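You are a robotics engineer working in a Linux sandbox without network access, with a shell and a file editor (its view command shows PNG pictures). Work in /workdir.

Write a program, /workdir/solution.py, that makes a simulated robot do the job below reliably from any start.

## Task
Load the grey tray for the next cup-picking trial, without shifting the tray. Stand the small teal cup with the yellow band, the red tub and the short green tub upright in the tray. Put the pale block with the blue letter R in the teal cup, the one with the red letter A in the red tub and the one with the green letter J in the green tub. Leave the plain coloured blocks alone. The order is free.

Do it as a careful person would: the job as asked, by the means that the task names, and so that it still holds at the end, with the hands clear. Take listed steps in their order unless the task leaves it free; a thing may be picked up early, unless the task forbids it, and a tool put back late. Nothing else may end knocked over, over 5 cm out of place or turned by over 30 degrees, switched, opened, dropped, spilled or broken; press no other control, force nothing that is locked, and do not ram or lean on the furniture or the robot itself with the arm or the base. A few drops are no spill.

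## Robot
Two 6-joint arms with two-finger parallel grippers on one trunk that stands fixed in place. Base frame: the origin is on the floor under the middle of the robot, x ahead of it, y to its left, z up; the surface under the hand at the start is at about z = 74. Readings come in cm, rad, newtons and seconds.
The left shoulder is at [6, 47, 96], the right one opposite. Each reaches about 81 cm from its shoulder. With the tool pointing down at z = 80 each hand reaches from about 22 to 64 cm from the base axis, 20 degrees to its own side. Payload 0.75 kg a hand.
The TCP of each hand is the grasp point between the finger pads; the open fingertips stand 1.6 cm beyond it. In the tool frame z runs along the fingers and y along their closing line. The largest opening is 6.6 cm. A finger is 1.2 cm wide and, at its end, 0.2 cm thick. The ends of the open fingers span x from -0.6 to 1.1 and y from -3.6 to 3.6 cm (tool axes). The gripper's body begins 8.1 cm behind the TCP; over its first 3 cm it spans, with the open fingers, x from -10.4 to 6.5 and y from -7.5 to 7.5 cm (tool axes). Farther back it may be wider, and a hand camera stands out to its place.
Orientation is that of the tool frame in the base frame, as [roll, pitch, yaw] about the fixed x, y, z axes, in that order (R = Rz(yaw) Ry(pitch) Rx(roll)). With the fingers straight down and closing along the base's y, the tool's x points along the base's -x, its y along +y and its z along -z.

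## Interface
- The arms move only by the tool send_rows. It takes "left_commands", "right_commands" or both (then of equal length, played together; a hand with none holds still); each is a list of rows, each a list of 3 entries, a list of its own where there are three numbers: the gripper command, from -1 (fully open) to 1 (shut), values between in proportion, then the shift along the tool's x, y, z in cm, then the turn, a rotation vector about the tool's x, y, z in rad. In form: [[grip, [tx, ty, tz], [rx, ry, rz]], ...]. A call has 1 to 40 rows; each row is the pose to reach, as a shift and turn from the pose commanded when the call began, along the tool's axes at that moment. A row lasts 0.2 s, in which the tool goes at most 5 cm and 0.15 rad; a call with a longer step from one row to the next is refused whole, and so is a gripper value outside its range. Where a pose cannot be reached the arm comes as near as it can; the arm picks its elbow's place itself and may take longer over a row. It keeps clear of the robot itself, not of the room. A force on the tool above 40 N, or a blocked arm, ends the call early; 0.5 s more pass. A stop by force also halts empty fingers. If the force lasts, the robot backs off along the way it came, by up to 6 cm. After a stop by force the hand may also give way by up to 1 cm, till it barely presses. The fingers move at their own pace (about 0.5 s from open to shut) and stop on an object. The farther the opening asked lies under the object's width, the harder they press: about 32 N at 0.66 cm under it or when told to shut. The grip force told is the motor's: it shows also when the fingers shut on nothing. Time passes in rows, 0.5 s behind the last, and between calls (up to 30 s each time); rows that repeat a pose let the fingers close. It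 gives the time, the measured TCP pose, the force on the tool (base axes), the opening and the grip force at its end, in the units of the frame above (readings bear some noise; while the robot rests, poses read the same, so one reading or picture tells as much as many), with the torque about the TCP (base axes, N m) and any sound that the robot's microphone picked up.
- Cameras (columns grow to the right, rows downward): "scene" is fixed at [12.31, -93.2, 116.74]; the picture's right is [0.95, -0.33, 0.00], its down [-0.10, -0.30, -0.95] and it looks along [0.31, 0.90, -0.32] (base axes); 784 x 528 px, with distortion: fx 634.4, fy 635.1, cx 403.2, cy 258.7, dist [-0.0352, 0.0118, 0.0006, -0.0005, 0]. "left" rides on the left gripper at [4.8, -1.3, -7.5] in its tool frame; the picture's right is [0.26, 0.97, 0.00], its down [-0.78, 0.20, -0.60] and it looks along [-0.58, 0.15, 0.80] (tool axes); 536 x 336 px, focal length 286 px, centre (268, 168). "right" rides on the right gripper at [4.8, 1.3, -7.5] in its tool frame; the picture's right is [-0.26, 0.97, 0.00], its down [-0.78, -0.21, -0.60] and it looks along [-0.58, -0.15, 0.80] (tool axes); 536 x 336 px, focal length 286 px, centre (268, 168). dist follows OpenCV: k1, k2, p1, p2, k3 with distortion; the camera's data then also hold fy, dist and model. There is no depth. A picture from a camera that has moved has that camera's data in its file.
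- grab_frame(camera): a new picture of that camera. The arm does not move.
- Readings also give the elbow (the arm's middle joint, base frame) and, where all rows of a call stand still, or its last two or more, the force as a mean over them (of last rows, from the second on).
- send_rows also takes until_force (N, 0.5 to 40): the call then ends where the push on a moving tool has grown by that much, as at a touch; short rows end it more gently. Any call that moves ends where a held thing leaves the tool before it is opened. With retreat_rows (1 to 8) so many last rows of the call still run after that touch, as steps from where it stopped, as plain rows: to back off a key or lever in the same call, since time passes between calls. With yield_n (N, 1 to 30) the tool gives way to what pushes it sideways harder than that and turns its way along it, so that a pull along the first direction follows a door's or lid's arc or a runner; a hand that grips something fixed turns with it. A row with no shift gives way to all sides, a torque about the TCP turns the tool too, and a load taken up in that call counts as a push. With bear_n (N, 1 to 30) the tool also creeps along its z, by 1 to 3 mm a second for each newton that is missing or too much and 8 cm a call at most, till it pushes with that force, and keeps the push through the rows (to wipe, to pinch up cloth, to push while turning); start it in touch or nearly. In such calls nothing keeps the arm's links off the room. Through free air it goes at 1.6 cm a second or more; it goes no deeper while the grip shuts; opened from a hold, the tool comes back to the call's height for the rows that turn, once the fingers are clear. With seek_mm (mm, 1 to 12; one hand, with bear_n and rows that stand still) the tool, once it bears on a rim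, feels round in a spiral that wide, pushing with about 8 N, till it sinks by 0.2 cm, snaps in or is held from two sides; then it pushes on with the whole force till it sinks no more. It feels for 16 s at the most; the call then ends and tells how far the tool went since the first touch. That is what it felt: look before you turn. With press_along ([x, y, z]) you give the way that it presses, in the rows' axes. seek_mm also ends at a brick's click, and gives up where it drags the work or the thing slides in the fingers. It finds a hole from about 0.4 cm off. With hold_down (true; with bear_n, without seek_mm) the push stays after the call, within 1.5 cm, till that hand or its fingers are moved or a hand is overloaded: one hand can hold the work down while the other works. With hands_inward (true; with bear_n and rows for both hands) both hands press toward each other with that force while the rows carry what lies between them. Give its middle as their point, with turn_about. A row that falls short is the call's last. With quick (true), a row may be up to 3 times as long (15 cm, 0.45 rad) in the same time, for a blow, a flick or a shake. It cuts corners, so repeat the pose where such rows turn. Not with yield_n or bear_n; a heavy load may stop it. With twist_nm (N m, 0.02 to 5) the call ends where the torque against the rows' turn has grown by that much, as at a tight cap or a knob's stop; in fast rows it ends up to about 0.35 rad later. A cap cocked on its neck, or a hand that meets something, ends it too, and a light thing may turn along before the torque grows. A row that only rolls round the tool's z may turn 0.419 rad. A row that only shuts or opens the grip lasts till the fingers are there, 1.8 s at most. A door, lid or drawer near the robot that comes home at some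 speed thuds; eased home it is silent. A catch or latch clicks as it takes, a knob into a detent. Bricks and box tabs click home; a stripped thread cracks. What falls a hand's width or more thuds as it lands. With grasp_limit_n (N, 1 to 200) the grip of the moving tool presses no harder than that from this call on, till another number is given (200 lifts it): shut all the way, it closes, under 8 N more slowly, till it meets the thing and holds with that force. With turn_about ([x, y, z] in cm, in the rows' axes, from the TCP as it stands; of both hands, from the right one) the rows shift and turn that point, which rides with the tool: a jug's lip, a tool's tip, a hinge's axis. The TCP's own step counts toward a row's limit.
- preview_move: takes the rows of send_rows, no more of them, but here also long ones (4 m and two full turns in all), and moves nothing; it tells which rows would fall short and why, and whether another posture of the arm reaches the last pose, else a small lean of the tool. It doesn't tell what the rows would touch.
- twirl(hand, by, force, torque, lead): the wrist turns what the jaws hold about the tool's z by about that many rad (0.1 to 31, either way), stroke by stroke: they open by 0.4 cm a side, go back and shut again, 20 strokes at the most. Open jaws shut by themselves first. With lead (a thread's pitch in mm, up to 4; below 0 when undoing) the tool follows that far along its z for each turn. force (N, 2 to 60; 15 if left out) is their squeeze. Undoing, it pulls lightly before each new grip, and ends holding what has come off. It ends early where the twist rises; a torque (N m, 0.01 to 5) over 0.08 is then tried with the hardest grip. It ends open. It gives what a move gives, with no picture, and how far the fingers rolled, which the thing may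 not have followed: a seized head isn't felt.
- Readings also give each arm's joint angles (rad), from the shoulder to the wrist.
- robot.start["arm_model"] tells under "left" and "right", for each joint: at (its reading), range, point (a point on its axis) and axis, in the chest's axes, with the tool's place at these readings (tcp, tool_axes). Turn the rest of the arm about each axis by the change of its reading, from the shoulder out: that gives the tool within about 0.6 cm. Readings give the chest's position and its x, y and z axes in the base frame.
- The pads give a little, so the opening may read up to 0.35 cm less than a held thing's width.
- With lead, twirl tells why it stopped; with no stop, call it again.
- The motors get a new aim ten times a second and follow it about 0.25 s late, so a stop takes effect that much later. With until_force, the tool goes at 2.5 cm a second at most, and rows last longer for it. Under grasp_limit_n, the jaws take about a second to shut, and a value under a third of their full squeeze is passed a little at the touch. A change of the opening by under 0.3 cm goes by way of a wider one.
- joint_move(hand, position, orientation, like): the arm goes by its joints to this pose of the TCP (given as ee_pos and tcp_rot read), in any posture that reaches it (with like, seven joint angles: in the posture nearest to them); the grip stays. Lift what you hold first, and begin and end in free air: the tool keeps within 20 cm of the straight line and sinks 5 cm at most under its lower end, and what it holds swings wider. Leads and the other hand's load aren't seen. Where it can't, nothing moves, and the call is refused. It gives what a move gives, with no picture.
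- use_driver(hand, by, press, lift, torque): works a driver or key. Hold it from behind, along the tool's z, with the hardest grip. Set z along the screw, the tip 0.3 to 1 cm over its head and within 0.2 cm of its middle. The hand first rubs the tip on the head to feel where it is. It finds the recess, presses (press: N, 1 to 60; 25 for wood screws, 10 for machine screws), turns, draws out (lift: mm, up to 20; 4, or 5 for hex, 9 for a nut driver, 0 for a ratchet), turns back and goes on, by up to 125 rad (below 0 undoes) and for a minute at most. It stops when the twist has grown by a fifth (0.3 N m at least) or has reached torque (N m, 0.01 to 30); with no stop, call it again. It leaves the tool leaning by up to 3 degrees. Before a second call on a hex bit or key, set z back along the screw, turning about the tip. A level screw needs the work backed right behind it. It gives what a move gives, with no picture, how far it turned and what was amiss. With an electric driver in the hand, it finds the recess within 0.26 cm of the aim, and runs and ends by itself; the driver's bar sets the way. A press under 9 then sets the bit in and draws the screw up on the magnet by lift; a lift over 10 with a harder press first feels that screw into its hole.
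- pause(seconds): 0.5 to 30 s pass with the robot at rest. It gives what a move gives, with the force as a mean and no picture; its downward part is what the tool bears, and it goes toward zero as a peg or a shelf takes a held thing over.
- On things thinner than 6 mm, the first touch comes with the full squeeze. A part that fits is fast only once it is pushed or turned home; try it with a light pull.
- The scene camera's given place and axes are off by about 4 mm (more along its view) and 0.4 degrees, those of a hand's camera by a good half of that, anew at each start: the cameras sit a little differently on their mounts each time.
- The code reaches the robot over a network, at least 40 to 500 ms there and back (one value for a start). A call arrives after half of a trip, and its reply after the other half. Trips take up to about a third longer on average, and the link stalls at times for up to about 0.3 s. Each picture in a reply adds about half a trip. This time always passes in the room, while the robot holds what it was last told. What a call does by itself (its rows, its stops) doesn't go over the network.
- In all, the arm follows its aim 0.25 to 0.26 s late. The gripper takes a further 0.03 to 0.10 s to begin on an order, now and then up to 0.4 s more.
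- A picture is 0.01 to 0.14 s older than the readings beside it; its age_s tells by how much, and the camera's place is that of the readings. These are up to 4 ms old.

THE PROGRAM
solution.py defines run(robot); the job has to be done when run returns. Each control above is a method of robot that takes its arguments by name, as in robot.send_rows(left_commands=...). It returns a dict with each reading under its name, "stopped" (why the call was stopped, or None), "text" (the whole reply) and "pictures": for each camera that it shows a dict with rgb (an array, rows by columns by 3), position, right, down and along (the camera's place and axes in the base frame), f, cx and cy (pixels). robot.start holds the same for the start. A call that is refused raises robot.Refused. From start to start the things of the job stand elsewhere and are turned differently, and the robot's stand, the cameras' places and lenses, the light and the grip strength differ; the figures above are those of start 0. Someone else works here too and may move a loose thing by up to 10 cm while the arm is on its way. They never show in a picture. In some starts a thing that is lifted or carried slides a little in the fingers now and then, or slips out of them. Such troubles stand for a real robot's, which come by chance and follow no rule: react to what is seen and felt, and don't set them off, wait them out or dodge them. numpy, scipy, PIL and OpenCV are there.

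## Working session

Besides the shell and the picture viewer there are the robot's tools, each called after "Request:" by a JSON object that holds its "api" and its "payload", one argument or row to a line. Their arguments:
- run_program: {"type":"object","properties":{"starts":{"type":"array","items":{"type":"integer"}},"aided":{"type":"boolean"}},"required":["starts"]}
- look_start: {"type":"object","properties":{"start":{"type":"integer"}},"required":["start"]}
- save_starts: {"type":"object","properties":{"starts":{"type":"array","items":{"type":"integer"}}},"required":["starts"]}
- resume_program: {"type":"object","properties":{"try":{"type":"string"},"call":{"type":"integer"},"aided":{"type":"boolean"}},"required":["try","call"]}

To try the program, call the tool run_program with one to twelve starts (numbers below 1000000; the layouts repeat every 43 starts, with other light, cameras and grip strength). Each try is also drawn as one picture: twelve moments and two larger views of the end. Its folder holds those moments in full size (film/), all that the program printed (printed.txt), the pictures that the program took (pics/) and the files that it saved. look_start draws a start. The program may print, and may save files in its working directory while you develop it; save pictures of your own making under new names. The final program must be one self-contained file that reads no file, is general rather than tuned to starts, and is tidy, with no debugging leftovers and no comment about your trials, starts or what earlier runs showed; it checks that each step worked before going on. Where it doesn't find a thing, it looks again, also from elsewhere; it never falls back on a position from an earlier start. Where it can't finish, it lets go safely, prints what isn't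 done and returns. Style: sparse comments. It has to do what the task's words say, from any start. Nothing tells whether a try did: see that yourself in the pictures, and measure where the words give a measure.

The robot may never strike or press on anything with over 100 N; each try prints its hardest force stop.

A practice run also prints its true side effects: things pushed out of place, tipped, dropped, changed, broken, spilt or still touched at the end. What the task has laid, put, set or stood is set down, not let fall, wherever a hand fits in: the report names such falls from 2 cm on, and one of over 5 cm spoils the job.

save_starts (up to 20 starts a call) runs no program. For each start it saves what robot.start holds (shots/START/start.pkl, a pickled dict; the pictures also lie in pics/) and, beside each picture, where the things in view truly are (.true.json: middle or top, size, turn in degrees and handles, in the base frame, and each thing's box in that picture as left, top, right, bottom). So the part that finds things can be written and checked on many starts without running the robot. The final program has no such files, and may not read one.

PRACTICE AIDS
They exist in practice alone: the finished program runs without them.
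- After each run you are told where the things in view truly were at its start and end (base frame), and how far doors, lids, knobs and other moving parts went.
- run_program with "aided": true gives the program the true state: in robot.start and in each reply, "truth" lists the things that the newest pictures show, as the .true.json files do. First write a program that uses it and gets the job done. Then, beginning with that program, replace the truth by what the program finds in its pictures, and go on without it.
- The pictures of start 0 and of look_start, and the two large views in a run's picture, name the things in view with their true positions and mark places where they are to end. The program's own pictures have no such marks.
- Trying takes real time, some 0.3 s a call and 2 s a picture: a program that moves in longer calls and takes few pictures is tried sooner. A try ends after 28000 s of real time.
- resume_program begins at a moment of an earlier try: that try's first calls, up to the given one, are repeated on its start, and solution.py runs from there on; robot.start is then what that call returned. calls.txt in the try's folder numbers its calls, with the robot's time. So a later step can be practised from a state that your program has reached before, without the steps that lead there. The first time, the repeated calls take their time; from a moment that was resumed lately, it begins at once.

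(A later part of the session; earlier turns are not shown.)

View /workdir/runs/002_start0/film.png

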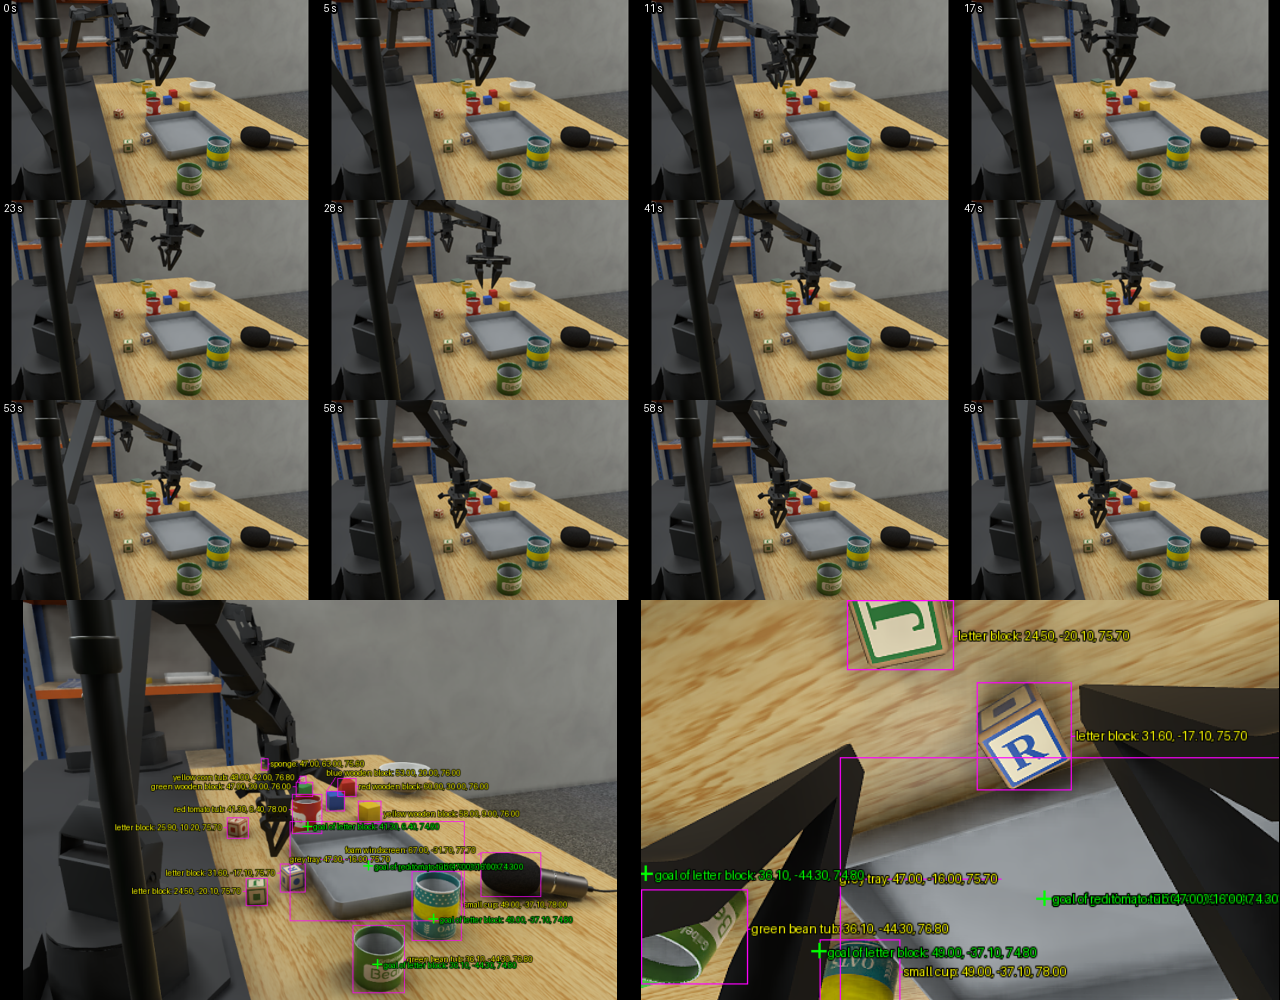

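```bash
cd /workdir; cat > dev/common.py <<'E'
import numpy as np, cv2, pickle, json
from scipy.spatial.transform import Rotation as Rot
def camR(p): 
    R=np.array([p['right'],p['down'],p['along']],float).T
    u,s,vt=np.linalg.svd(R); return u@vt
def proj(p,X,R=None,t=None):
    R=camR(p) if R is None else R; t=np.array(p['position']) if t is None else t
    c=(np.asarray(X,float)-t)@R
    x=c[...,0]/c[...,2]; y=c[...,1]/c[...,2]
    if p.get('dist') is not None:
        k1,k2,p1,p2,k3=p['dist']; r2=x*x+y*y; s=1+k1*r2+k2*r2*r2+k3*r2**3
        x,y=x*s+2*p1*x*y+p2*(r2+2*x*x), y*s+p1*(r2+2*y*y)+2*p2*x*y
    uv=np.stack([p['f']*x+p['cx'],p.get('fy',p['f'])*y+p['cy']],-1)
    uv[c[...,2]<1]=np.nan
    return uv
def outlines(th):
    out=[]
    for t in th:
        if 'centre' not in t or 'size' not in t: continue
        c=np.array(t['centre']); s=np.array(t['size']); a=np.radians(t['yaw'])
        if 'tub' in t['name'] or 'cup' in t['name']:
            u=np.linspace(0,2*np.pi,40)
            for z in (-1,1): out.append(c+np.stack([np.cos(u)*s[0]/2,np.sin(u)*s[0]/2,0*u+z*s[2]/2],1))
        elif 'block' in t['name'] or 'tray' in t['name']:
            Rz=Rot.from_euler('z',a).as_matrix()
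            for z in (-1,1):
                q=np.array([[1,1,z],[1,-1,z],[-1,-1,z],[-1,1,z],[1,1,z]])*s/2
                q=np.concatenate([np.linspace(q[i],q[i+1],8) for i in range(4)])
                out.append(c+q@Rz.T)
    return out
def draw(im,p,curves,col=(255,0,255),R=None,t=None,sc=1):
    for X in curves:
        uv=proj(p,X,R,t)
        for a,b in zip(uv[:-1],uv[1:]):
            if np.isfinite(a).all() and np.isfinite(b).all() and abs(a).max()<3000 and abs(b).max()<3000:
                cv2.line(im,tuple((a*sc*16).astype(int)),tuple((b*sc*16).astype(int)),col,1,cv2.LINE_AA,4)
    return im
def sheet(ims,cols,path):
    h=max(i.shape[0] for i in ims); w=max(i.shape[1] for i in ims)
    rows=-(-len(ims)//cols); S=np.zeros((rows*h,cols*w,3),np.uint8)
    for k,i in enumerate(ims): S[k//cols*h:k//cols*h+i.shape[0],k%cols*w:k%cols*w+i.shape[1]]=i if i.ndim==3 else i[...,None]
    cv2.imwrite(path,S[...,::-1])
E
cat > dev/e1.py <<'E'
from common import *
log=pickle.load(open('../runs/002_start0/log.pkl','rb'))
ims=[]
for h,r,f in log[:-1]:
    p=f['pictures'][h]
    ims.append(draw(p['rgb'].copy(),p,outlines(f['truth'])))
sheet(ims,3,'../pics/a.png')
print(log[0][2]['truth'][0], log[0][2]['pictures']['left'].keys())
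E
cd dev; python3 e1.py
```

```text
{'name': 'green bean tub', 'centre': [36.1, -44.3, 76.8], 'size': [6.6, 6.6, 5.6], 'yaw': 100.0, 'tilt': 0, 'foot_top_z': [74.0, 79.6]} dict_keys(['position', 'right', 'down', 'along', 'f', 'cx', 'cy', 'age_s', 'rgb'])
```

View /workdir/pics/a.png

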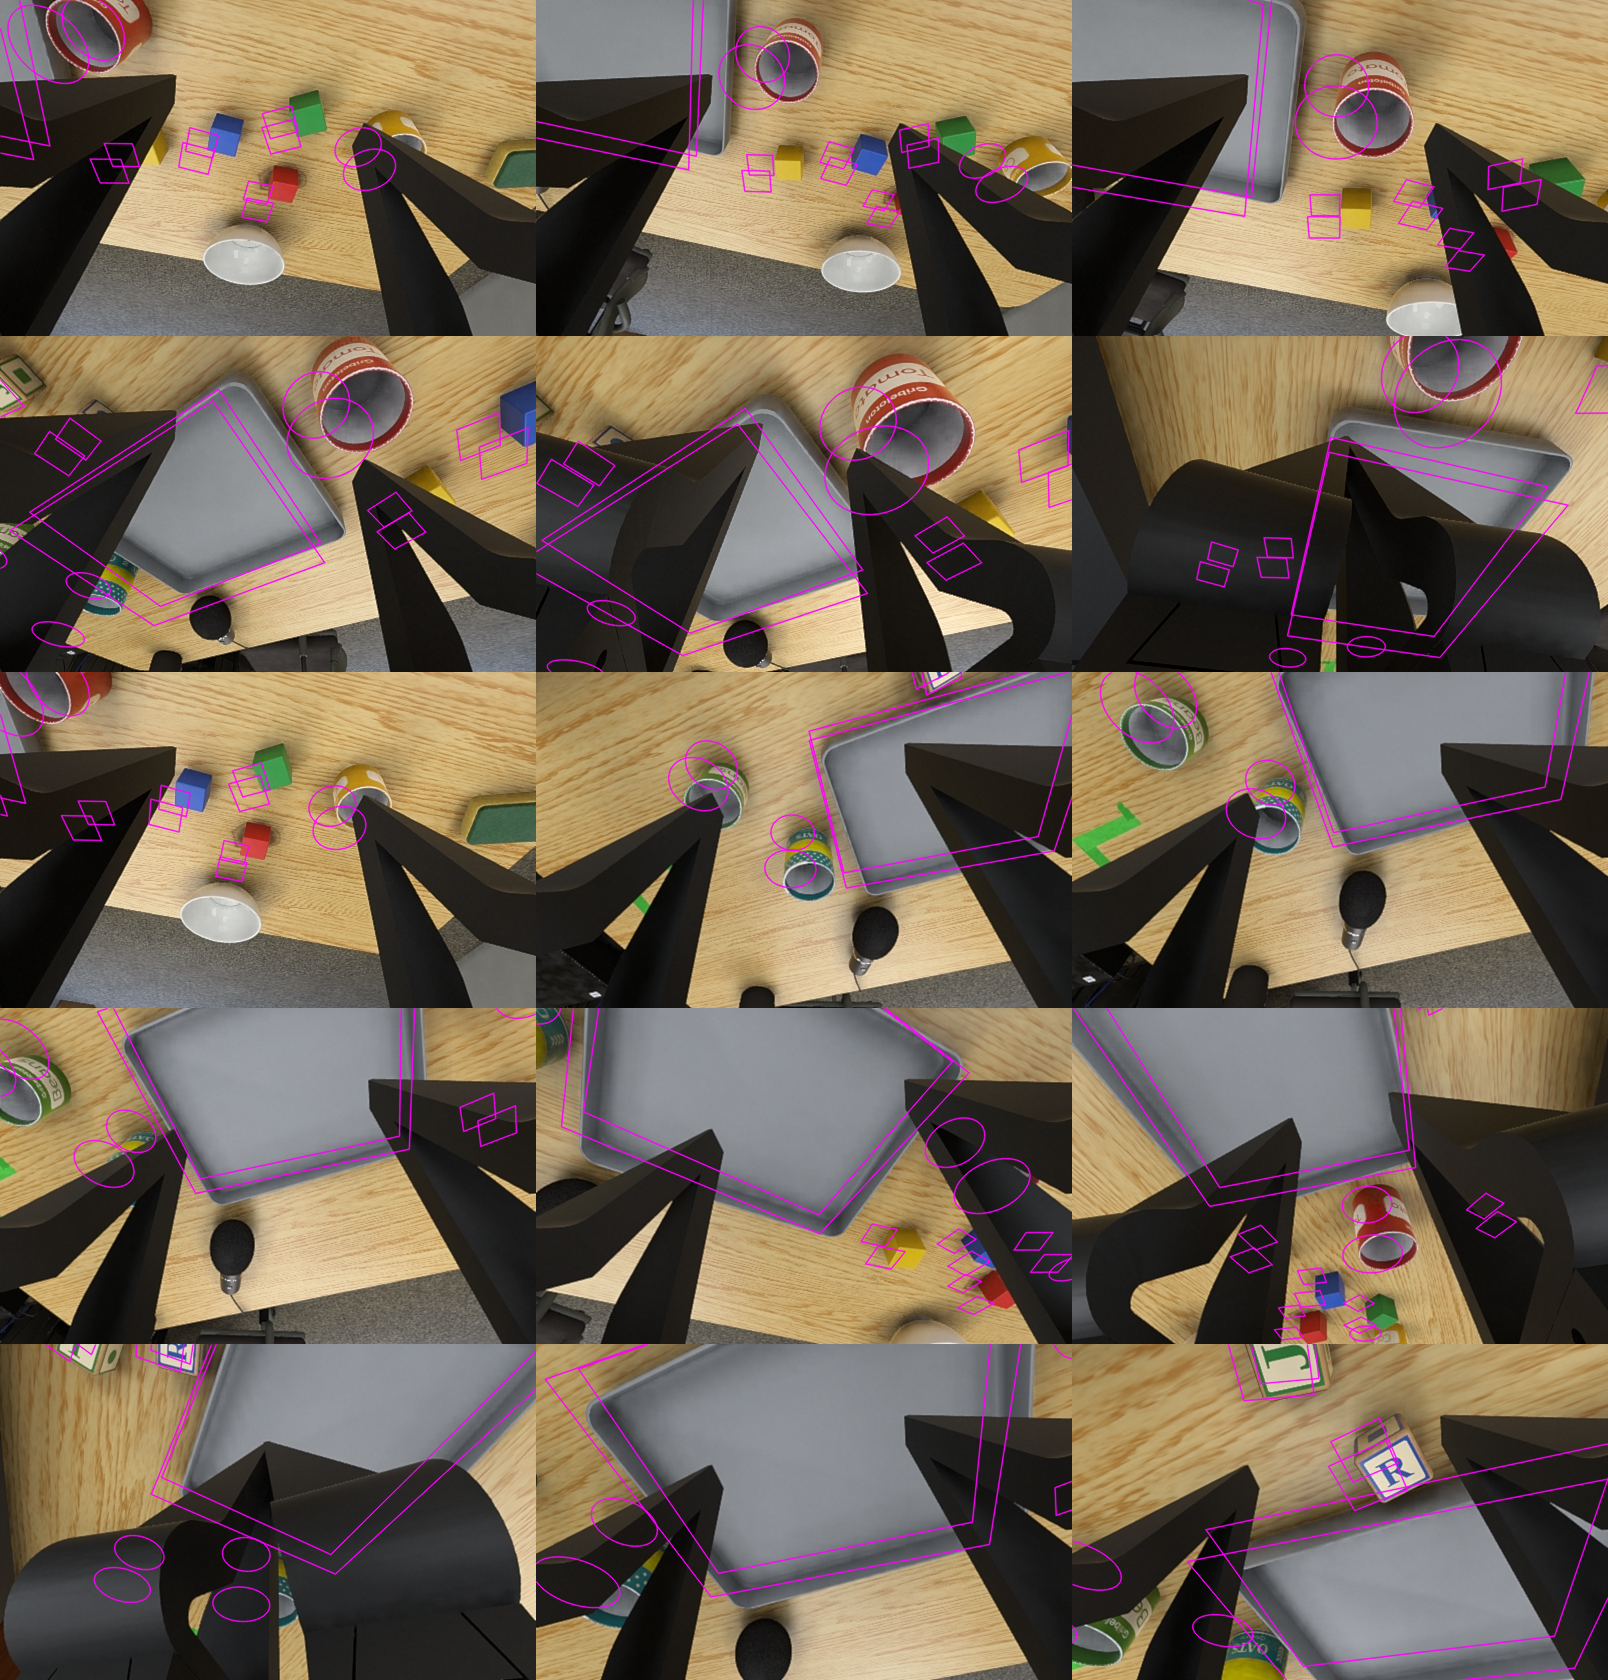

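```bash
cd /workdir/dev; cat > e2.py <<'E'
from common import *
log=pickle.load(open('../runs/002_start0/log.pkl','rb'))
def crop(k,x,y,s=160):
    h,r,f=log[k]; im=f['pictures'][h]['rgb']
    x=min(max(x-s//2,0),im.shape[1]-s); y=min(max(y-s//2,0),im.shape[0]-s)
    return cv2.resize(im[y:y+s,x:x+s],(480,480),interpolation=cv2.INTER_CUBIC)
ims=[crop(4,375,90),crop(8,90,60,120),crop(7,272,190,100),crop(14,320,115,110),crop(14,215,40,110),crop(3,235,75,120)]
sheet(ims,3,'../pics/a.png')
E
python3 e2.py
```

```text
(no output)
```

View /workdir/pics/a.png

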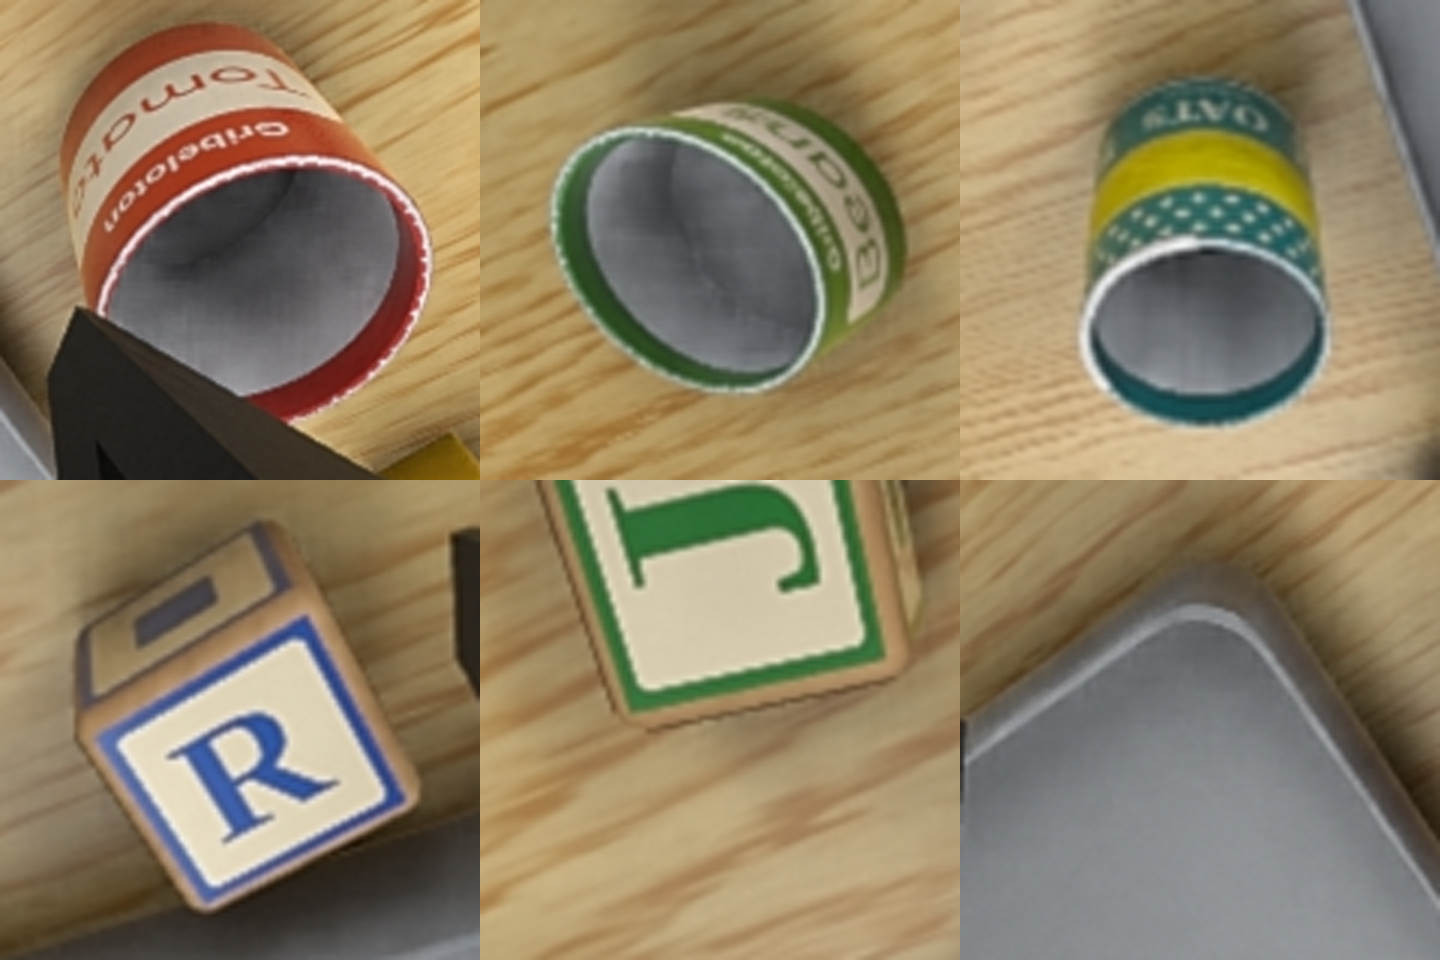

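```bash
cd /workdir; cat > solution.py <<'E'
import numpy as np, pickle, time
from scipy.spatial.transform import Rotation as Rot

def pose(r,h):
    return np.array(r[h+'_ee_pos'],float), Rot.from_euler('xyz',r[h+'_tcp_rot']).as_matrix()
def down(yaw,lean=0):
    return Rot.from_euler('z',yaw).as_matrix()@Rot.from_euler('y',-lean).as_matrix()@np.diag([-1.,1,-1])
def rows_to(p0,R0,p1,R1,g,step=3.5,hold=0):
    d=R0.T@(p1-p0); w=Rot.from_matrix(R0.T@R1).as_rotvec()
    n=int(max(1,np.ceil(np.linalg.norm(d)/step),np.ceil(np.linalg.norm(w)/0.14)))
    rows=[[g,(d*(i+1)/n).tolist(),(w*(i+1)/n).tolist()] for i in range(n)]
    return rows+[rows[-1]]*hold
def run(robot):
    r=robot.start
    log=[('scene',{k:v for k,v in r.items() if k!='pictures'},dict(pictures={'scene':r['pictures']['scene']},truth=r['truth']))]
    def go(h,p,R,g=-1,pic=True,hold=2):
        nonlocal r
        p0,R0=pose(r,h)
        rows=rows_to(p0,R0,np.array(p,float),R,g,hold=hold)
        r=robot.send_rows(**{h+'_commands':rows})
        p1,R1=pose(r,h)
        print(h,np.round(p,2),'err',np.round(p1-p,2),np.round(np.degrees(Rot.from_matrix(R1@R.T).as_rotvec()),2),r['stopped'],r[h+'_contact_force'],r['time'])
        if pic:
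            f=robot.grab_frame(camera=h)
            log.append((h,{k:v for k,v in r.items() if k!='pictures'},f))
        return r
    go('right',[30,-50,104],down(0),pic=False)
    for p,y,l in [([30,10,104],0,0),([30,10,104],-0.8,0),([30,10,104],-1.6,0),([30,20,104],-0.8,-0.4),([40,10,100],-0.8,-0.3),([45,5,92],-0.8,0),([45,5,92],0,0),([45,5,92],-2,0),
                  ([48,-2,90],-0.8,0.4),([30,-5,90],-0.8,0),([28,10,88],-0.8,0),([28,10,88],0.5,0),([38,22,90],0,0),([38,22,90],-1.5,0),([35,40,104],-0.8,0)]:
        go('left',p,down(y,l))
    go('left',[30,50,104],down(0),pic=False)
    for p,y,l in [([30,-35,104],0,0),([30,-35,104],0.8,0),([30,-35,104],1.6,0),([30,-25,104],0.8,-0.4),([40,-20,100],0.8,-0.3),([45,-12,92],0.8,0),([45,-12,92],0,0),([45,-12,92],2,0),
                  ([48,-2,90],0.8,0.4),([30,-5,90],0.8,0),([28,-20,88],0.8,0),([28,-20,88],-0.5,0),([40,-40,90],0,0),([40,-40,90],1.5,0),([55,-40,92],0.8,0),([28,-42,90],0,0)]:
        go('right',p,down(y,l))
    pickle.dump(log,open('log.pkl','wb'))
E
```

```text
(no output)
```

Request:
{"api": "run_program", "payload": {
  "starts": [0,2,12],
  "aided": true
}}

```text
start 0: the program ran to its end; ended at 81 s after 64 calls; force stops 0; side effects: none; picture: runs/003_start0/film.png
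truly, at the start (base frame, cm): green bean tub middle [36.1, -44.3, 76.8], turned 100.0 degrees; grey tray top [47.0, -16.0, 74.3], turned -90.0 degrees; letter block middle [24.5, -20.1, 75.7], turned 170.0 degrees; small cup middle [49.0, -37.1, 78.0], turned 24.0 degrees; letter block middle [31.6, -17.1, 75.7], turned 102.0 degrees; red tomato tub middle [41.3, 6.4, 78.0], turned -179.0 degrees; letter block middle [25.9, 10.2, 75.7], turned 136.0 degrees; grey tray middle [47.0, -16.0, 75.7], turned -90.0 degrees; yellow wooden block middle [58.0, 9.0, 76.0], turned -76.0 degrees; blue wooden block middle [53.0, 20.0, 76.0], turned -93.0 degrees; green wooden block middle [47.0, 30.0, 76.0], turned -59.0 degrees
truly, at the end (base frame, cm): green bean tub middle [36.1, -44.3, 76.8], turned 100.0 degrees; grey tray top [47.0, -16.0, 74.3], turned -90.0 degrees; letter block middle [24.5, -20.1, 75.7], turned 170.0 degrees; small cup middle [49.0, -37.1, 78.0], turned 24.0 degrees; letter block middle [31.6, -17.1, 75.7], turned 102.0 degrees; red tomato tub middle [41.3, 6.4, 78.0], turned -179.0 degrees; letter block middle [25.9, 10.2, 75.7], turned 136.0 degrees; yellow corn tub middle [48.0, 42.0, 76.8], turned -60.0 degrees; grey tray middle [47.0, -16.0, 75.7], turned -90.0 degrees; sponge middle [47.0, 63.0, 75.6]; green wooden block middle [47.0, 30.0, 76.0], turned -59.0 degrees; foam windscreen middle [67.0, -31.7, 77.7], turned -26.0 degrees
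truly, parts that move: microphone mute button slides from 0 (shut) to 2 (open) mm: -0 at the start, -0 to -0 on the way, -0 at the end
.19  0.47 -0.5 ] [1.28 0.74 0.19] None [13.4, -15.5, 1.9] 12.5
left [45  5 92] err [ 0.26 -0.36  2.31] [-1.95 -1.45  0.13] None [-19.5, 20.9, -6.1] 14.4
left [45  5 92] err [-0.02  0.13 -0.13] [ 0.09 -0.   -0.32] None [4.3, -4.8, 5.2] 16.7
left [45  5 92] err [-0.05  0.07 -0.3 ] [0.03 0.34 0.71] None [-11.9, 12.2, -1.9] 20.8
left [48 -2 90] err [0.14 0.   0.18] [ 0.43  0.3  -0.23] None [-9.2, 11.9, 2.3] 23.6
left [30 -5 90] err [ 0.04  0.22 -0.34] [ 0.01 -1.   -0.26] None [-12.4, 27.0, -3.7] 25.9
left [28 10 88] err [-0.24  0.   -1.22] [1.13 1.14 0.02] None [9.0, -15.9, -3.9] 28.0
left [28 10 88] err [-0.03 -0.04 -0.09] [0.13 0.2  0.15] None [4.1, -5.5, -7.2] 31.1
left [38 22 90] err [ 0.03 -0.37  0.13] [-1.12  0.11 -0.02] None [12.2, -10.8, -2.8] 33.2
left [38 22 90] err [-0.05  0.22  0.03] [0.1  0.21 0.31] None [7.3, -5.0, -4.7] 36.5
left [ 35  40 104] err [-0.36  0.17  0.1 ] [-0.62  0.4  -0.55] None [1.6, -1.8, -8.2] 39.0
left [ 30  50 104] err [ 0.33 -0.08  0.24] [-0.78 -1.32  0.01] None [12.1, 0.3, 3.4] 41.3
right [ 30 -35 104] err [-0.53 -0.22 -0.28] [-0.21  0.29  0.09] None [-8.3, -5.3, -3.3] 43.2
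right [ 30 -35 104] err [0.12 0.21 0.04] [-0.1  -0.27 -0.14] None [-8.9, -6.3, -6.5] 45.5
right [ 30 -35 104] err [0.16 0.16 0.05] [ 0.17 -0.09  0.03] None [0.6, 1.0, 3.0] 47.8
right [ 30 -25 104] err [ 0.11 -0.26 -0.06] [-0.16 -0.33  0.3 ] None [-8.8, -11.1, -6.0] 50.3
right [ 40 -20 100] err [-0.18  0.19  0.09] [-0.23  0.34 -0.17] None [-15.6, -12.5, -5.9] 52.2
right [ 45 -12  92] err [ 0.05 -0.08 -0.18] [-0.43  0.71 -0.02] None [-14.4, -12.6, -1.8] 54.1
right [ 45 -12  92] err [ 0.12  0.05 -0.78] [-0.09  0.11  0.21] None [10.8, 9.2, 3.5] 56.4
right [ 45 -12  92] err [-0.21  0.1  -0.67] [-0.51  0.56 -0.31] None [12.4, 11.6, 0.6] 60.4
right [48 -2 90] err [ 0.12 -0.18  1.69] [ 0.66 -1.05  0.25] None [-9.9, -12.6, 0.8] 63.3
right [30 -5 90] err [ 0.26  0.27 -1.43] [-1.04  0.33  0.04] None [9.1, 15.9, -4.0] 65.6
right [ 28 -20  88] err [-0.16  0.06  0.29] [ 0.35  0.03 -0.02] None [7.6, 11.4, -1.8] 67.7
right [ 28 -20  88] err [-0.17 -0.07  0.2 ] [ 0.38 -0.34  0.02] None [5.1, 6.7, -1.1] 70.8
right [ 40 -40  90] err [-0.15  0.18  0.29] [ 1.07 -0.29 -0.09] None [-11.1, -1.2, -1.8] 73.3
right [ 40 -40  90] err [ 0.05 -0.16  0.05] [ 0.23 -0.04 -0.37] None [-2.9, -1.3, 3.6] 76.6
right [ 55 -40  92] err [-0.1   0.28 -0.3 ] [-0.11  0.05  0.95] None [-18.6, -2.3, -2.7] 78.7
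right [ 28 -42  90] err [ 0.16  0.1  -0.15] [-0.2   0.69 -0.2 ] None [11.1, 0.1, -0.2] 81.3

start 2: the program ran to its end; ended at 97 s after 64 calls; force stops 0; side effects: none; picture: runs/003_start2/film.png
truly, at the start (base frame, cm): green bean tub middle [25.5, -44.6, 76.8], turned -68.0 degrees; grey tray top [52.0, -16.0, 74.3], turned -90.0 degrees; letter block middle [26.5, -12.2, 75.7], turned -146.0 degrees; small cup middle [39.1, -44.0, 78.0], turned -60.0 degrees; letter block middle [35.7, -10.3, 75.7], turned -110.0 degrees; red tomato tub middle [54.2, 6.6, 78.0], turned -141.0 degrees; letter block middle [40.1, 7.9, 75.7], turned -149.0 degrees; grey tray middle [52.0, -16.0, 75.7], turned -90.0 degrees; yellow wooden block middle [63.0, 9.0, 76.0], turned -76.0 degrees; blue wooden block middle [58.0, 20.0, 76.0], turned -93.0 degrees; green wooden block middle [52.0, 30.0, 76.0], turned -59.0 degrees
truly, at the end (base frame, cm): green bean tub middle [25.5, -44.6, 76.8], turned -68.0 degrees; grey tray top [52.0, -16.0, 74.3], turned -90.0 degrees; letter block middle [26.5, -12.2, 75.7], turned -146.0 degrees; small cup middle [39.1, -44.0, 78.0], turned -60.0 degrees; letter block middle [35.7, -10.3, 75.7], turned -110.0 degrees; red tomato tub middle [54.2, 6.6, 78.0], turned -141.0 degrees; letter block middle [40.1, 7.9, 75.7], turned -149.0 degrees; yellow corn tub middle [53.0, 42.0, 76.8], turned -60.0 degrees; grey tray middle [52.0, -16.0, 75.7], turned -90.0 degrees; sponge middle [52.0, 63.0, 75.6]; green wooden block middle [52.0, 30.0, 76.0], turned -59.0 degrees
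truly, parts that move: microphone mute button slides from 0 (shut) to 2 (open) mm: -0 at the start, -0 to -0 on the way, -0 at the end
2 -0.58  0.28] None [-14.7, 14.6, -6.5] 14.9
left [45  5 92] err [ 0.11 -0.23 -0.15] [-0.06  0.07  0.2 ] None [5.4, -3.6, 4.4] 17.3
left [45  5 92] err [-0.39  0.27 -2.5 ] [1.69 1.6  0.01] None [10.0, -9.6, -4.2] 20.0
left [45  5 92] err [-0.1  -0.04 -0.03] [ 0.25 -0.14 -0.09] None [-0.3, -0.7, -7.8] 24.6
left [48 -2 90] err [-0.03  0.14  0.72] [-0.1   0.02  0.22] None [-4.9, 6.4, -4.3] 27.9
left [30 -5 90] err [ 0.15 -0.12  1.49] [-1.59 -1.66 -0.32] None [-11.9, 25.6, -4.2] 30.7
left [28 10 88] err [-0.31  0.01 -1.01] [ 1.17  0.69 -0.09] None [8.0, -14.8, -2.8] 33.2
left [28 10 88] err [ 0.2   0.12 -0.31] [ 0.17  0.35 -0.02] None [3.7, -6.4, -6.4] 37.0
left [38 22 90] err [-0.02 -0.23  0.03] [-0.89  0.11  0.32] None [11.3, -9.2, -5.0] 39.5
left [38 22 90] err [-0.01  0.17  0.07] [-0.07  0.2   0.25] None [10.7, -8.1, -2.4] 43.2
left [ 35  40 104] err [-0.33  0.3  -0.11] [-0.79  0.24 -0.78] None [2.2, -1.6, -8.8] 46.2
left [ 30  50 104] err [ 0.48 -0.16  0.39] [-0.55 -0.92  0.32] None [11.7, -0.4, 1.8] 48.9
right [ 30 -35 104] err [-0.45 -0.32 -0.31] [-0.49  0.11  0.09] None [-10.4, -6.4, -5.3] 51.1
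right [ 30 -35 104] err [0.26 0.05 0.18] [-0.14 -0.55 -0.25] None [-8.8, -5.2, -7.1] 53.8
right [ 30 -35 104] err [0.18 0.16 0.17] [ 0.18 -0.26  0.03] None [2.3, 1.6, 4.3] 56.5
right [ 30 -25 104] err [-0.16 -0.25 -0.16] [-0.02  0.14  0.63] None [-11.9, -12.2, -7.2] 59.5
right [ 40 -20 100] err [ 0.02  0.34 -0.17] [-0.11  0.38  0.03] None [-19.4, -15.3, -7.6] 61.8
right [ 45 -12  92] err [ 0.12 -0.11  0.04] [-0.43  0.13 -0.42] None [-17.7, -17.4, -1.9] 64.2
right [ 45 -12  92] err [ 0.11 -0.07 -0.49] [-0.32  0.23  0.32] None [12.4, 10.1, 3.1] 66.9
right [ 45 -12  92] err [-0.19 -0.1  -0.92] [-0.51  0.56 -0.71] None [17.5, 15.1, 0.6] 71.5
right [48 -2 90] err [-0.18 -0.17  1.81] [ 0.81 -0.81  0.88] None [-12.0, -13.1, 0.2] 74.8
right [30 -5 90] err [ 0.26  0.53 -1.63] [-1.12  0.17 -0.3 ] None [11.6, 18.9, -3.2] 77.6
right [ 28 -20  88] err [-0.23 -0.05  0.39] [0.55 0.24 0.15] None [10.0, 12.7, -2.5] 80.1
right [ 28 -20  88] err [ 0.05 -0.08  0.42] [ 0.63 -0.48 -0.26] None [-3.3, -4.7, -1.6] 83.7
right [ 40 -40  90] err [-0.26  0.3   0.04] [ 0.84  0.11 -0.32] None [-14.1, -1.8, -2.0] 86.6
right [ 40 -40  90] err [ 0.03 -0.08  0.15] [-0.24 -0.19 -0.14] None [-11.8, -2.8, -1.6] 90.3
right [ 55 -40  92] err [-0.08 -0.03 -0.09] [-0.02 -0.02  0.95] None [-21.0, -3.3, -2.8] 92.9
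right [ 28 -42  90] err [ 0.59  0.37 -0.23] [-0.03  0.4  -0.43] None [14.5, 1.9, -0.5] 96.0

start 12: the program ran to its end; ended at 92 s after 64 calls; force stops 0; side effects: none; picture: runs/003_start12/film.png
truly, at the start (base frame, cm): green bean tub middle [39.3, -36.4, 76.8], turned 133.0 degrees; grey tray top [61.3, -3.5, 74.3], turned -89.0 degrees; letter block middle [32.1, -3.2, 75.7], turned -148.0 degrees; small cup middle [51.1, -26.5, 78.0], turned -169.0 degrees; letter block middle [39.9, -17.1, 75.7], turned -54.0 degrees; red tomato tub middle [54.2, 29.2, 78.0], turned -110.0 degrees; letter block middle [44.6, 14.8, 75.7], turned 159.0 degrees; grey tray middle [61.3, -3.5, 75.7], turned -89.0 degrees
truly, at the end (base frame, cm): green bean tub middle [39.3, -36.4, 76.8], turned 133.0 degrees; grey tray top [61.3, -3.5, 74.3], turned -89.0 degrees; letter block middle [32.1, -3.2, 75.7], turned -148.0 degrees; small cup middle [51.1, -26.5, 78.0], turned -169.0 degrees; letter block middle [39.9, -17.1, 75.7], turned -54.0 degrees; red tomato tub middle [54.2, 29.2, 78.0], turned -110.0 degrees; letter block middle [44.6, 14.8, 75.7], turned 159.0 degrees; yellow pole clamp middle [25.9, -60.0, 61.8], slid to -0.0 (shut -54.7, open 51.4); yellow corn tub middle [63.0, 52.0, 76.8], turned -60.0 degrees; green wooden block middle [62.0, 40.0, 76.0], turned -59.0 degrees
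truly, parts that move: yellow pole clamp slides from -547 (shut) to 514 (open) mm: -0 at the start, -0 to -0 on the way, -0 at the end
34  1.63] [-1.77 -1.14  0.37] None [2.3, -3.4, 6.5] 14.8
left [45  5 92] err [ 0.17  0.08 -0.57] [1.01 0.69 0.02] None [8.4, -8.6, 5.6] 17.0
left [45  5 92] err [-0.09  0.24 -2.22] [ 1.58  1.49 -0.05] None [25.8, -27.8, 2.0] 19.6
left [45  5 92] err [-0.18  0.03  0.03] [ 0.09 -0.07  0.08] None [24.5, -25.3, 1.6] 23.9
left [48 -2 90] err [0.22 0.17 0.56] [-0.46 -0.18 -0.23] None [19.8, -22.2, 2.5] 27.1
left [30 -5 90] err [ 0.07 -0.3   1.6 ] [-1.09 -1.59  0.26] None [-13.9, 31.8, -5.4] 29.6
left [28 10 88] err [-0.2   0.   -1.29] [ 1.21  0.56 -0.15] None [8.1, -16.3, -3.4] 32.0
left [28 10 88] err [0.03 0.08 0.1 ] [-0.11  0.27  0.03] None [8.3, -13.8, -3.5] 35.4
left [38 22 90] err [-0.24 -0.09  0.1 ] [-0.61  0.57 -0.03] None [13.9, -11.6, -1.5] 37.8
left [38 22 90] err [-0.05  0.14  0.17] [-0.12  0.01  0.65] None [-1.8, 0.9, -3.5] 41.3
left [ 35  40 104] err [ 0.16  0.12 -0.51] [-0.71  0.32 -0.95] None [1.3, -0.8, -8.6] 44.1
left [ 30  50 104] err [ 0.31 -0.01  0.49] [-0.78 -1.03  0.08] None [12.7, 0.6, 4.6] 46.7
right [ 30 -35 104] err [-0.27 -0.09  0.06] [-0.38 -0.29 -0.09] None [-9.2, -6.1, -6.0] 48.8
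right [ 30 -35 104] err [ 0.08  0.03 -0.07] [-0.26 -0.27 -0.65] None [-6.5, -4.7, -4.5] 51.3
right [ 30 -35 104] err [ 0.14 -0.02 -0.01] [ 0.17 -0.09  0.55] None [-6.1, -1.5, -3.7] 53.9
right [ 30 -25 104] err [0.08 0.03 0.03] [-0.24 -0.33  0.15] None [-11.2, -10.6, -7.7] 56.7
right [ 40 -20 100] err [-0.29 -0.02 -0.04] [-0.24  0.58 -0.05] None [-16.2, -13.3, -4.6] 58.9
right [ 45 -12  92] err [ 0.27 -0.03  0.22] [ 0.06  0.07 -0.14] None [-7.4, -6.9, 0.6] 61.0
right [ 45 -12  92] err [ 0.16  0.13 -0.37] [ 0.21 -0.23  0.21] None [7.5, 5.2, 4.8] 63.6
right [ 45 -12  92] err [-0.08 -0.07 -0.42] [-0.36  0.38 -0.31] None [4.4, 3.8, 0.8] 68.0
right [48 -2 90] err [-0.12 -0.21  0.54] [-0.1   0.06  0.25] None [-14.4, -17.3, -0.1] 71.1
right [30 -5 90] err [ 0.35  0.19 -1.46] [-1.12  0.   -0.02] None [11.1, 18.5, -3.4] 73.7
right [ 28 -20  88] err [-0.23  0.18  0.22] [ 0.31  0.15 -0.08] None [10.0, 12.9, -1.9] 76.1
right [ 28 -20  88] err [-0.07 -0.12  0.18] [ 0.28 -0.28  0.14] None [7.0, 6.2, -2.1] 79.5
right [ 40 -40  90] err [-0.34  0.21  0.3 ] [ 1.29 -0.29 -0.09] None [-12.7, -2.3, -2.7] 82.2
right [ 40 -40  90] err [-0.03 -0.16 -0.05] [0.13 0.2  0.15] None [-13.4, -1.4, 1.2] 85.8
right [ 55 -40  92] err [0.26 0.06 0.07] [-0.19  0.05  0.03] None [-12.3, -2.0, -0.6] 88.5
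right [ 28 -42  90] err [ 0.22  0.15 -0.3 ] [-0.03  0.52  0.09] None [13.0, 2.2, -3.0] 91.4
```

```bash
ls /workdir/runs
```

```text
002_start0
003_start0
003_start12
003_start2
```

```bash
cd /workdir/dev; cat > ba.py <<'E'
from common import *
import sys
from scipy.optimize import least_squares
from scipy.sparse import lil_matrix
from scipy import ndimage as ni
TZ=74.0
def woodmask(rgb):
    f=cv2.GaussianBlur(rgb.astype(np.float32),(0,0),1.5)+3
    a=np.log(f[...,0]/f[...,1]); b=np.log(f[...,1]/f[...,2]); v=f[...,1]
    m=(a>0.03)&(a<0.45)&(b>0.15)&(b<0.85)&(v>70)
    ma,mb=np.median(a[m]),np.median(b[m])
    m=(abs(a-ma)<0.13)&(abs(b-mb)<0.22)&(v>0.55*np.median(v[m]))
    m=cv2.morphologyEx(m.astype(np.uint8),cv2.MORPH_CLOSE,np.ones((3,3)))
    return cv2.erode(m,np.ones((9,9)))
def back(p,uv,R,t,z=TZ):
    d=np.stack([(uv[:,0]-p['cx'])/p['f'],(uv[:,1]-p['cy'])/p['f'],np.ones(len(uv))],1)@R.T
    return t+d*((z-t[2])/d[:,2:3])
def feats(p,R,t,S=12):
    c=back(p,np.array([[268,150.]]),R,t)[0]
    xs=c[0]+(np.arange(60*S)/S-30); ys=c[1]+(np.arange(60*S)/S-30)
    X=np.stack(list(np.meshgrid(xs,ys))+[np.full((len(ys),len(xs)),TZ)],-1)
    uv=np.nan_to_num(proj(p,X,R,t),nan=-99).astype(np.float32)
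    g=p['rgb'].astype(np.float32)@np.array([.2,.4,.4],np.float32)
    m=woodmask(p['rgb']); m[:4]=0;m[-4:]=0;m[:,:4]=0;m[:,-4:]=0
    G=cv2.remap(g,uv[...,0],uv[...,1],cv2.INTER_CUBIC); M=cv2.remap(m,uv[...,0],uv[...,1],cv2.INTER_NEAREST)
    M[np.linalg.norm(X-t,axis=-1)>55]=0
    Mf=M.astype(np.float32)
    lo=cv2.GaussianBlur(G*Mf,(0,0),S*0.8)/(cv2.GaussianBlur(Mf,(0,0),S*0.8)+1e-3)
    H=np.clip(128+Mf*(G/(lo+1)-1)*700,0,255).astype(np.uint8)
    kp,de=cv2.SIFT_create(3000,contrastThreshold=0.02,edgeThreshold=25).detectAndCompute(H,cv2.erode(M,np.ones((5,5))))
    if not kp: return np.zeros((0,2)),np.zeros((0,2)),np.zeros((0,128),np.float32),H
    q=np.array([k.pt for k in kp])-0.25; W=np.stack([xs[0]+q[:,0]/S,ys[0]+q[:,1]/S,np.full(len(q),TZ)],1)
    return proj(p,W,R,t),W[:,:2],de,H
def matches(F):
    out=[]; bf=cv2.BFMatcher()
    for i in range(len(F)):
        for j in range(i):
            if len(F[i][0])<10 or len(F[j][0])<10: continue
            near=(np.linalg.norm(F[i][1][:,None]-F[j][1][None],axis=-1)<9).astype(np.uint8)
            if near.sum()<100: continue
            mm=[m[0] for m in bf.knnMatch(F[i][2],F[j][2],2,mask=near) if len(m)==2 and m[0].distance<0.8*m[1].distance]
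            if len(mm)<12: continue
            a=np.array([m.queryIdx for m in mm]); b=np.array([m.trainIdx for m in mm])
            Hm,inl=cv2.findHomography(F[i][1][a],F[j][1][b],cv2.RANSAC,0.15)
            if Hm is None or inl.sum()<12: continue
            k=np.flatnonzero(inl); n=len(k); k=np.random.default_rng(0).permutation(k)[:60]
            out.append((i,j,F[i][0][a[k]],F[j][0][b[k]],n))
    return out
if __name__=='__main__':
  for run in sys.argv[1:]:
    log=[l for l in pickle.load(open(f'../runs/{run}/log.pkl','rb')) if l[0]!='scene']
    P=[l[2]['pictures'][l[0]] for l in log]
    F=[feats(p,camR(p),np.array(p['position'])) for p in P]
    M=matches(F)
    cnt=np.zeros(len(P),int)
    for i,j,a,b,n in M: cnt[i]+=n;cnt[j]+=n
    print(run,len(M),cnt)
    pickle.dump(M,open(f'/tmp/M_{run}.pkl','wb'))
  sheet([cv2.resize(f[3],(480,480),interpolation=cv2.INTER_AREA) for f in F[::5][:6]],3,'../pics/a.png')
E
time python3 ba.py 003_start0 003_start2 003_start12
```

```text
003_start0 305 [1737 2551 2199 2731 2510 2257 2368 1678 1715  867 1271 2047 1710 2549
 1170 1816 2224 1695 2225 3321 2323 1623 1845 2476 1684 1185 1622 1011
 1331 1196 1717]
003_start2 312 [1732 2669 1756 2311 2571 1036 1478 1741  345 1537 1838 2286 1472 2319
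 1148 1716 2608 2532 3278 2820 1162  709 2464 1297 2803 2233 2292 1155
 2144  828 1426]
003_start12 346 [3234 4740 3931 3826 4013 1926 1914 4317  535 4032 4375 2978 2460 4974
 1415 1975 2284 2209 2834 3200 1957 1436 2695  486 2499 2761 1873 1321
 2080  599 1055]
real	6m19.506s
user	5m36.240s
sys	1m3.809s
```

```bash
cd /workdir/dev; cat > ba2.py <<'E'
from ba import *
def solve_free(P,M):
    R0=[camR(p) for p in P]; t0=[np.array(p['position']) for p in P]; n=len(P)
    I=np.concatenate([np.full(len(m[2]),m[0]) for m in M]); J=np.concatenate([np.full(len(m[2]),m[1]) for m in M])
    f=P[0]['f']
    def ray(uv): return np.stack([(uv[:,0]-268+0.5)/f,(uv[:,1]-168+0.5)/f,np.ones(len(uv))],1)
    A=ray(np.concatenate([m[2] for m in M])); B=ray(np.concatenate([m[3] for m in M]))
    R0=np.array(R0); t0=np.array(t0)
    def poses(x):
        x=x.reshape(n,6); return Rot.from_rotvec(x[:,:3]).as_matrix()@R0, t0+x[:,3:]
    def res(x):
        R,t=poses(x)
        da=np.einsum('nij,nj->ni',R[I],A); db=np.einsum('nij,nj->ni',R[J],B)
        sa=(TZ-t[I,2])/da[:,2]; sb=(TZ-t[J,2])/db[:,2]
        e=(t[I]+da*sa[:,None]-t[J]-db*sb[:,None])[:,:2]*f/np.hypot(sa,sb)[:,None]
        return np.concatenate([e.ravel(),(x.reshape(n,6)*np.array([1,1,1,.2,.2,.2])).ravel()])
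    S=lil_matrix((2*len(I)+6*n,6*n),dtype=np.int8)
    k=0
    for m in M:
        L=2*len(m[2]); S[k:k+L,6*m[0]:6*m[0]+6]=1; S[k:k+L,6*m[1]:6*m[1]+6]=1; k+=L
    for q in range(6*n): S[k+q,q]=1
    from scipy.optimize._numdiff import approx_derivative, group_columns
    S=S.tocsr(); g=group_columns(S)
    x=np.zeros(6*n)
    for it in range(14):
        r=res(x); Jm=approx_derivative(res,x,method='2-point',abs_step=1e-6,sparsity=(S,g))
        c=max(0.7,30*0.5**it); w=1/(1+(r/c)**2); w[k:]=1
        JW=Jm.multiply(w[:,None]).tocsr()
        x-=np.linalg.solve((JW.T@Jm).toarray(),JW.T@r)
    print('median px',np.median(abs(res(x)[:k])))
    return poses(x)
if __name__=='__main__':
  np.set_printoptions(precision=2,suppress=True,linewidth=200)
  for run in sys.argv[1:]:
    log=[l for l in pickle.load(open(f'../runs/{run}/log.pkl','rb')) if l[0]!='scene']
    P=[l[2]['pictures'][l[0]] for l in log]
    R,t=solve_free(P,pickle.load(open(f'/tmp/M_{run}.pkl','rb')))
    pickle.dump((R,t),open(f'/tmp/P_{run}.pkl','wb'))
    if run==sys.argv[1]:
      for k,(h,r,f) in enumerate(log):
        Rt=Rot.from_euler('xyz',r[h+'_tcp_rot']).as_matrix(); pt=np.array(r[h+'_ee_pos'])
        E=R[k]@camR(P[k]).T; w=np.degrees(Rot.from_matrix(E).as_rotvec())
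        tcp=t[k]+E@(pt-P[k]['position'])
        print(h[0],pt.round(0),'base',w,'tool',Rt.T@w,'dTCP',tcp-pt,'dcam',t[k]-P[k]['position'])
E
time python3 ba2.py 003_start0 003_start2 003_start12
```

```text
median px 0.13755336462520096
l [ 30.  10. 103.] base [-4.4  -4.13 -0.45] tool [ 4.41 -4.13  0.44] dTCP [-0.97 -1.16  0.3 ] dcam [-1.52 -0.54  0.03]
l [ 30.  10. 104.] base [-4.28 -4.14 -0.36] tool [-0.02 -5.95  0.38] dTCP [-1.02 -1.33  0.31] dcam [-1.53 -0.75 -0.22]
l [ 30.  10. 104.] base [-4.32 -4.   -0.44] tool [-4.11 -4.22  0.43] dTCP [-1.13 -1.35  0.27] dcam [-1.61 -0.78 -0.21]
l [ 30.  20. 104.] base [-4.16 -4.21 -0.13] tool [-0.23 -5.91  0.1 ] dTCP [-1.21 -1.01 -0.52] dcam [-1.85 -0.37 -0.73]
l [ 40.  10. 100.] base [-8.13 -8.32  0.08] tool [ -0.21 -11.63  -0.23] dTCP [-0.15 -1.52  2.29] dcam [-1.34 -0.37  1.7 ]
l [45.  5. 94.] base [-3.52 -4.97 -0.33] tool [-1.08 -5.98  0.41] dTCP [-0.78 -0.37  0.31] dcam [-1.36  0.08 -0.29]
l [45.  5. 92.] base [-3.26 -4.97 -0.4 ] tool [ 3.23 -4.99  0.39] dTCP [-0.68 -0.37  0.08] dcam [-1.32  0.09 -0.3 ]
l [45.  5. 92.] base [-3.47 -4.56 -0.4 ] tool [-5.57 -1.32  0.42] dTCP [-0.88 -0.43  0.09] dcam [-1.44  0.02 -0.17]
l [48. -2. 90.] base [-3.17 -5.17 -0.63] tool [-1.18 -5.87  1.16] dTCP [-0.74 -0.43  0.96] dcam [-1.12 -0.09  0.15]
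l [30. -5. 90.] base [-4.53 -3.73 -0.46] tool [ 0.46 -5.85  0.38] dTCP [-0.86 -1.69  0.06] dcam [-1.31 -1.08 -0.46]
l [28. 10. 87.] base [-4.65 -3.78 -1.01] tool [ 0.5  -5.97  1.03] dTCP [-1.13 -1.5   0.15] dcam [-1.58 -0.82 -0.35]
l [28. 10. 88.] base [-4.34 -3.94 -0.9 ] tool [ 5.7  -1.37  0.91] dTCP [-1.11 -1.37  0.2 ] dcam [-1.68 -0.73  0.18]
l [38. 22. 90.] base [-2.62 -5.4  -0.87] tool [ 2.62 -5.38  0.98] dTCP [-0.96 -0.43  0.25] dcam [-1.67 -0.01 -0.19]
l [38. 22. 90.] base [-2.78 -5.05 -0.97] tool [-4.83 -3.15  0.97] dTCP [-1.1  -0.55  0.2 ] dcam [-1.67 -0.15 -0.2 ]
l [ 35.  40. 104.] base [-0.13 -5.89 -0.47] tool [-4.17 -4.15  0.53] dTCP [-1.39  0.41  0.29] dcam [-2.12  0.47 -0.18]
r [ 29. -35. 104.] base [ 1.38  3.24 -3.44] tool [-1.4   3.25  3.42] dTCP [1.3  0.03 0.04] dcam [1.82 0.11 0.33]
r [ 30. -35. 104.] base [ 1.52  3.05 -3.44] tool [-3.24  1.06  3.44] dTCP [1.38 0.22 0.02] dcam [1.64 0.26 0.17]
r [ 30. -35. 104.] base [ 1.47  3.03 -3.46] tool [-2.97 -1.55  3.47] dTCP [1.28 0.5  0.07] dcam [1.39 0.38 0.  ]
r [ 30. -25. 104.] base [-0.56  2.16 -3.05] tool [-2.25  1.92  2.35] dTCP [ 1.13 -0.11  0.27] dcam [1.46 0.08 0.34]
r [ 40. -20. 100.] base [-0.13  2.39 -3.02] tool [-2.46  1.76  2.4 ] dTCP [1.1  0.21 0.22] dcam [1.43 0.35 0.31]
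r [ 45. -12.  92.] base [ 0.62  3.3  -3.54] tool [-2.85  1.84  3.51] dTCP [0.9  0.35 0.12] dcam [1.2  0.51 0.32]
r [ 45. -12.  91.] base [ 0.65  3.48 -3.62] tool [-0.67  3.48  3.62] dTCP [0.78 0.1  0.14] dcam [1.34 0.3  0.43]
r [ 45. -12.  91.] base [ 0.69  3.16 -3.64] tool [-2.62 -1.98  3.6 ] dTCP [0.66 0.67 0.11] dcam [0.77 0.52 0.  ]
r [48. -2. 92.] base [ 1.61  4.63 -3.36] tool [-2.7   2.07  4.88] dTCP [ 0.81  0.29 -0.04] dcam [0.97 0.49 0.32]
r [30. -5. 89.] base [-0.53  3.14 -4.17] tool [-1.95  2.6   4.11] dTCP [ 0.68 -0.33  0.09] dcam [0.94 0.04 0.33]
r [ 28. -20.  88.] base [-0.13  3.14 -4.73] tool [-2.14  2.26  4.75] dTCP [ 1.04 -0.35  0.04] dcam [1.27 0.01 0.27]
r [ 28. -20.  88.] base [-0.05  3.27 -4.75] tool [1.62 2.8  4.78] dTCP [ 0.76 -0.68  0.06] dcam [ 1.49 -0.41  0.24]
r [ 40. -40.  90.] base [ 1.88  2.71 -4.53] tool [-1.85  2.63  4.59] dTCP [ 1.54  0.38 -0.  ] dcam [2.   0.49 0.25]
r [ 40. -40.  90.] base [ 1.94  2.41 -4.59] tool [-2.54 -1.74  4.6 ] dTCP [1.59 0.84 0.  ] dcam [ 1.53  0.72 -0.09]
r [ 55. -40.  92.] base [ 2.28  2.31 -3.79] tool [-3.26 -0.08  3.79] dTCP [1.77 1.1  0.02] dcam [1.91 1.08 0.08]
r [ 28. -42.  90.] base [ 1.75  2.7  -4.7 ] tool [-1.8   2.72  4.67] dTCP [ 1.52  0.02 -0.01] dcam [2.   0.14 0.24]
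median px 0.15138677207215406
median px 0.14543753963696568
real	0m10.829s
user	0m10.714s
sys	0m0.212s
```

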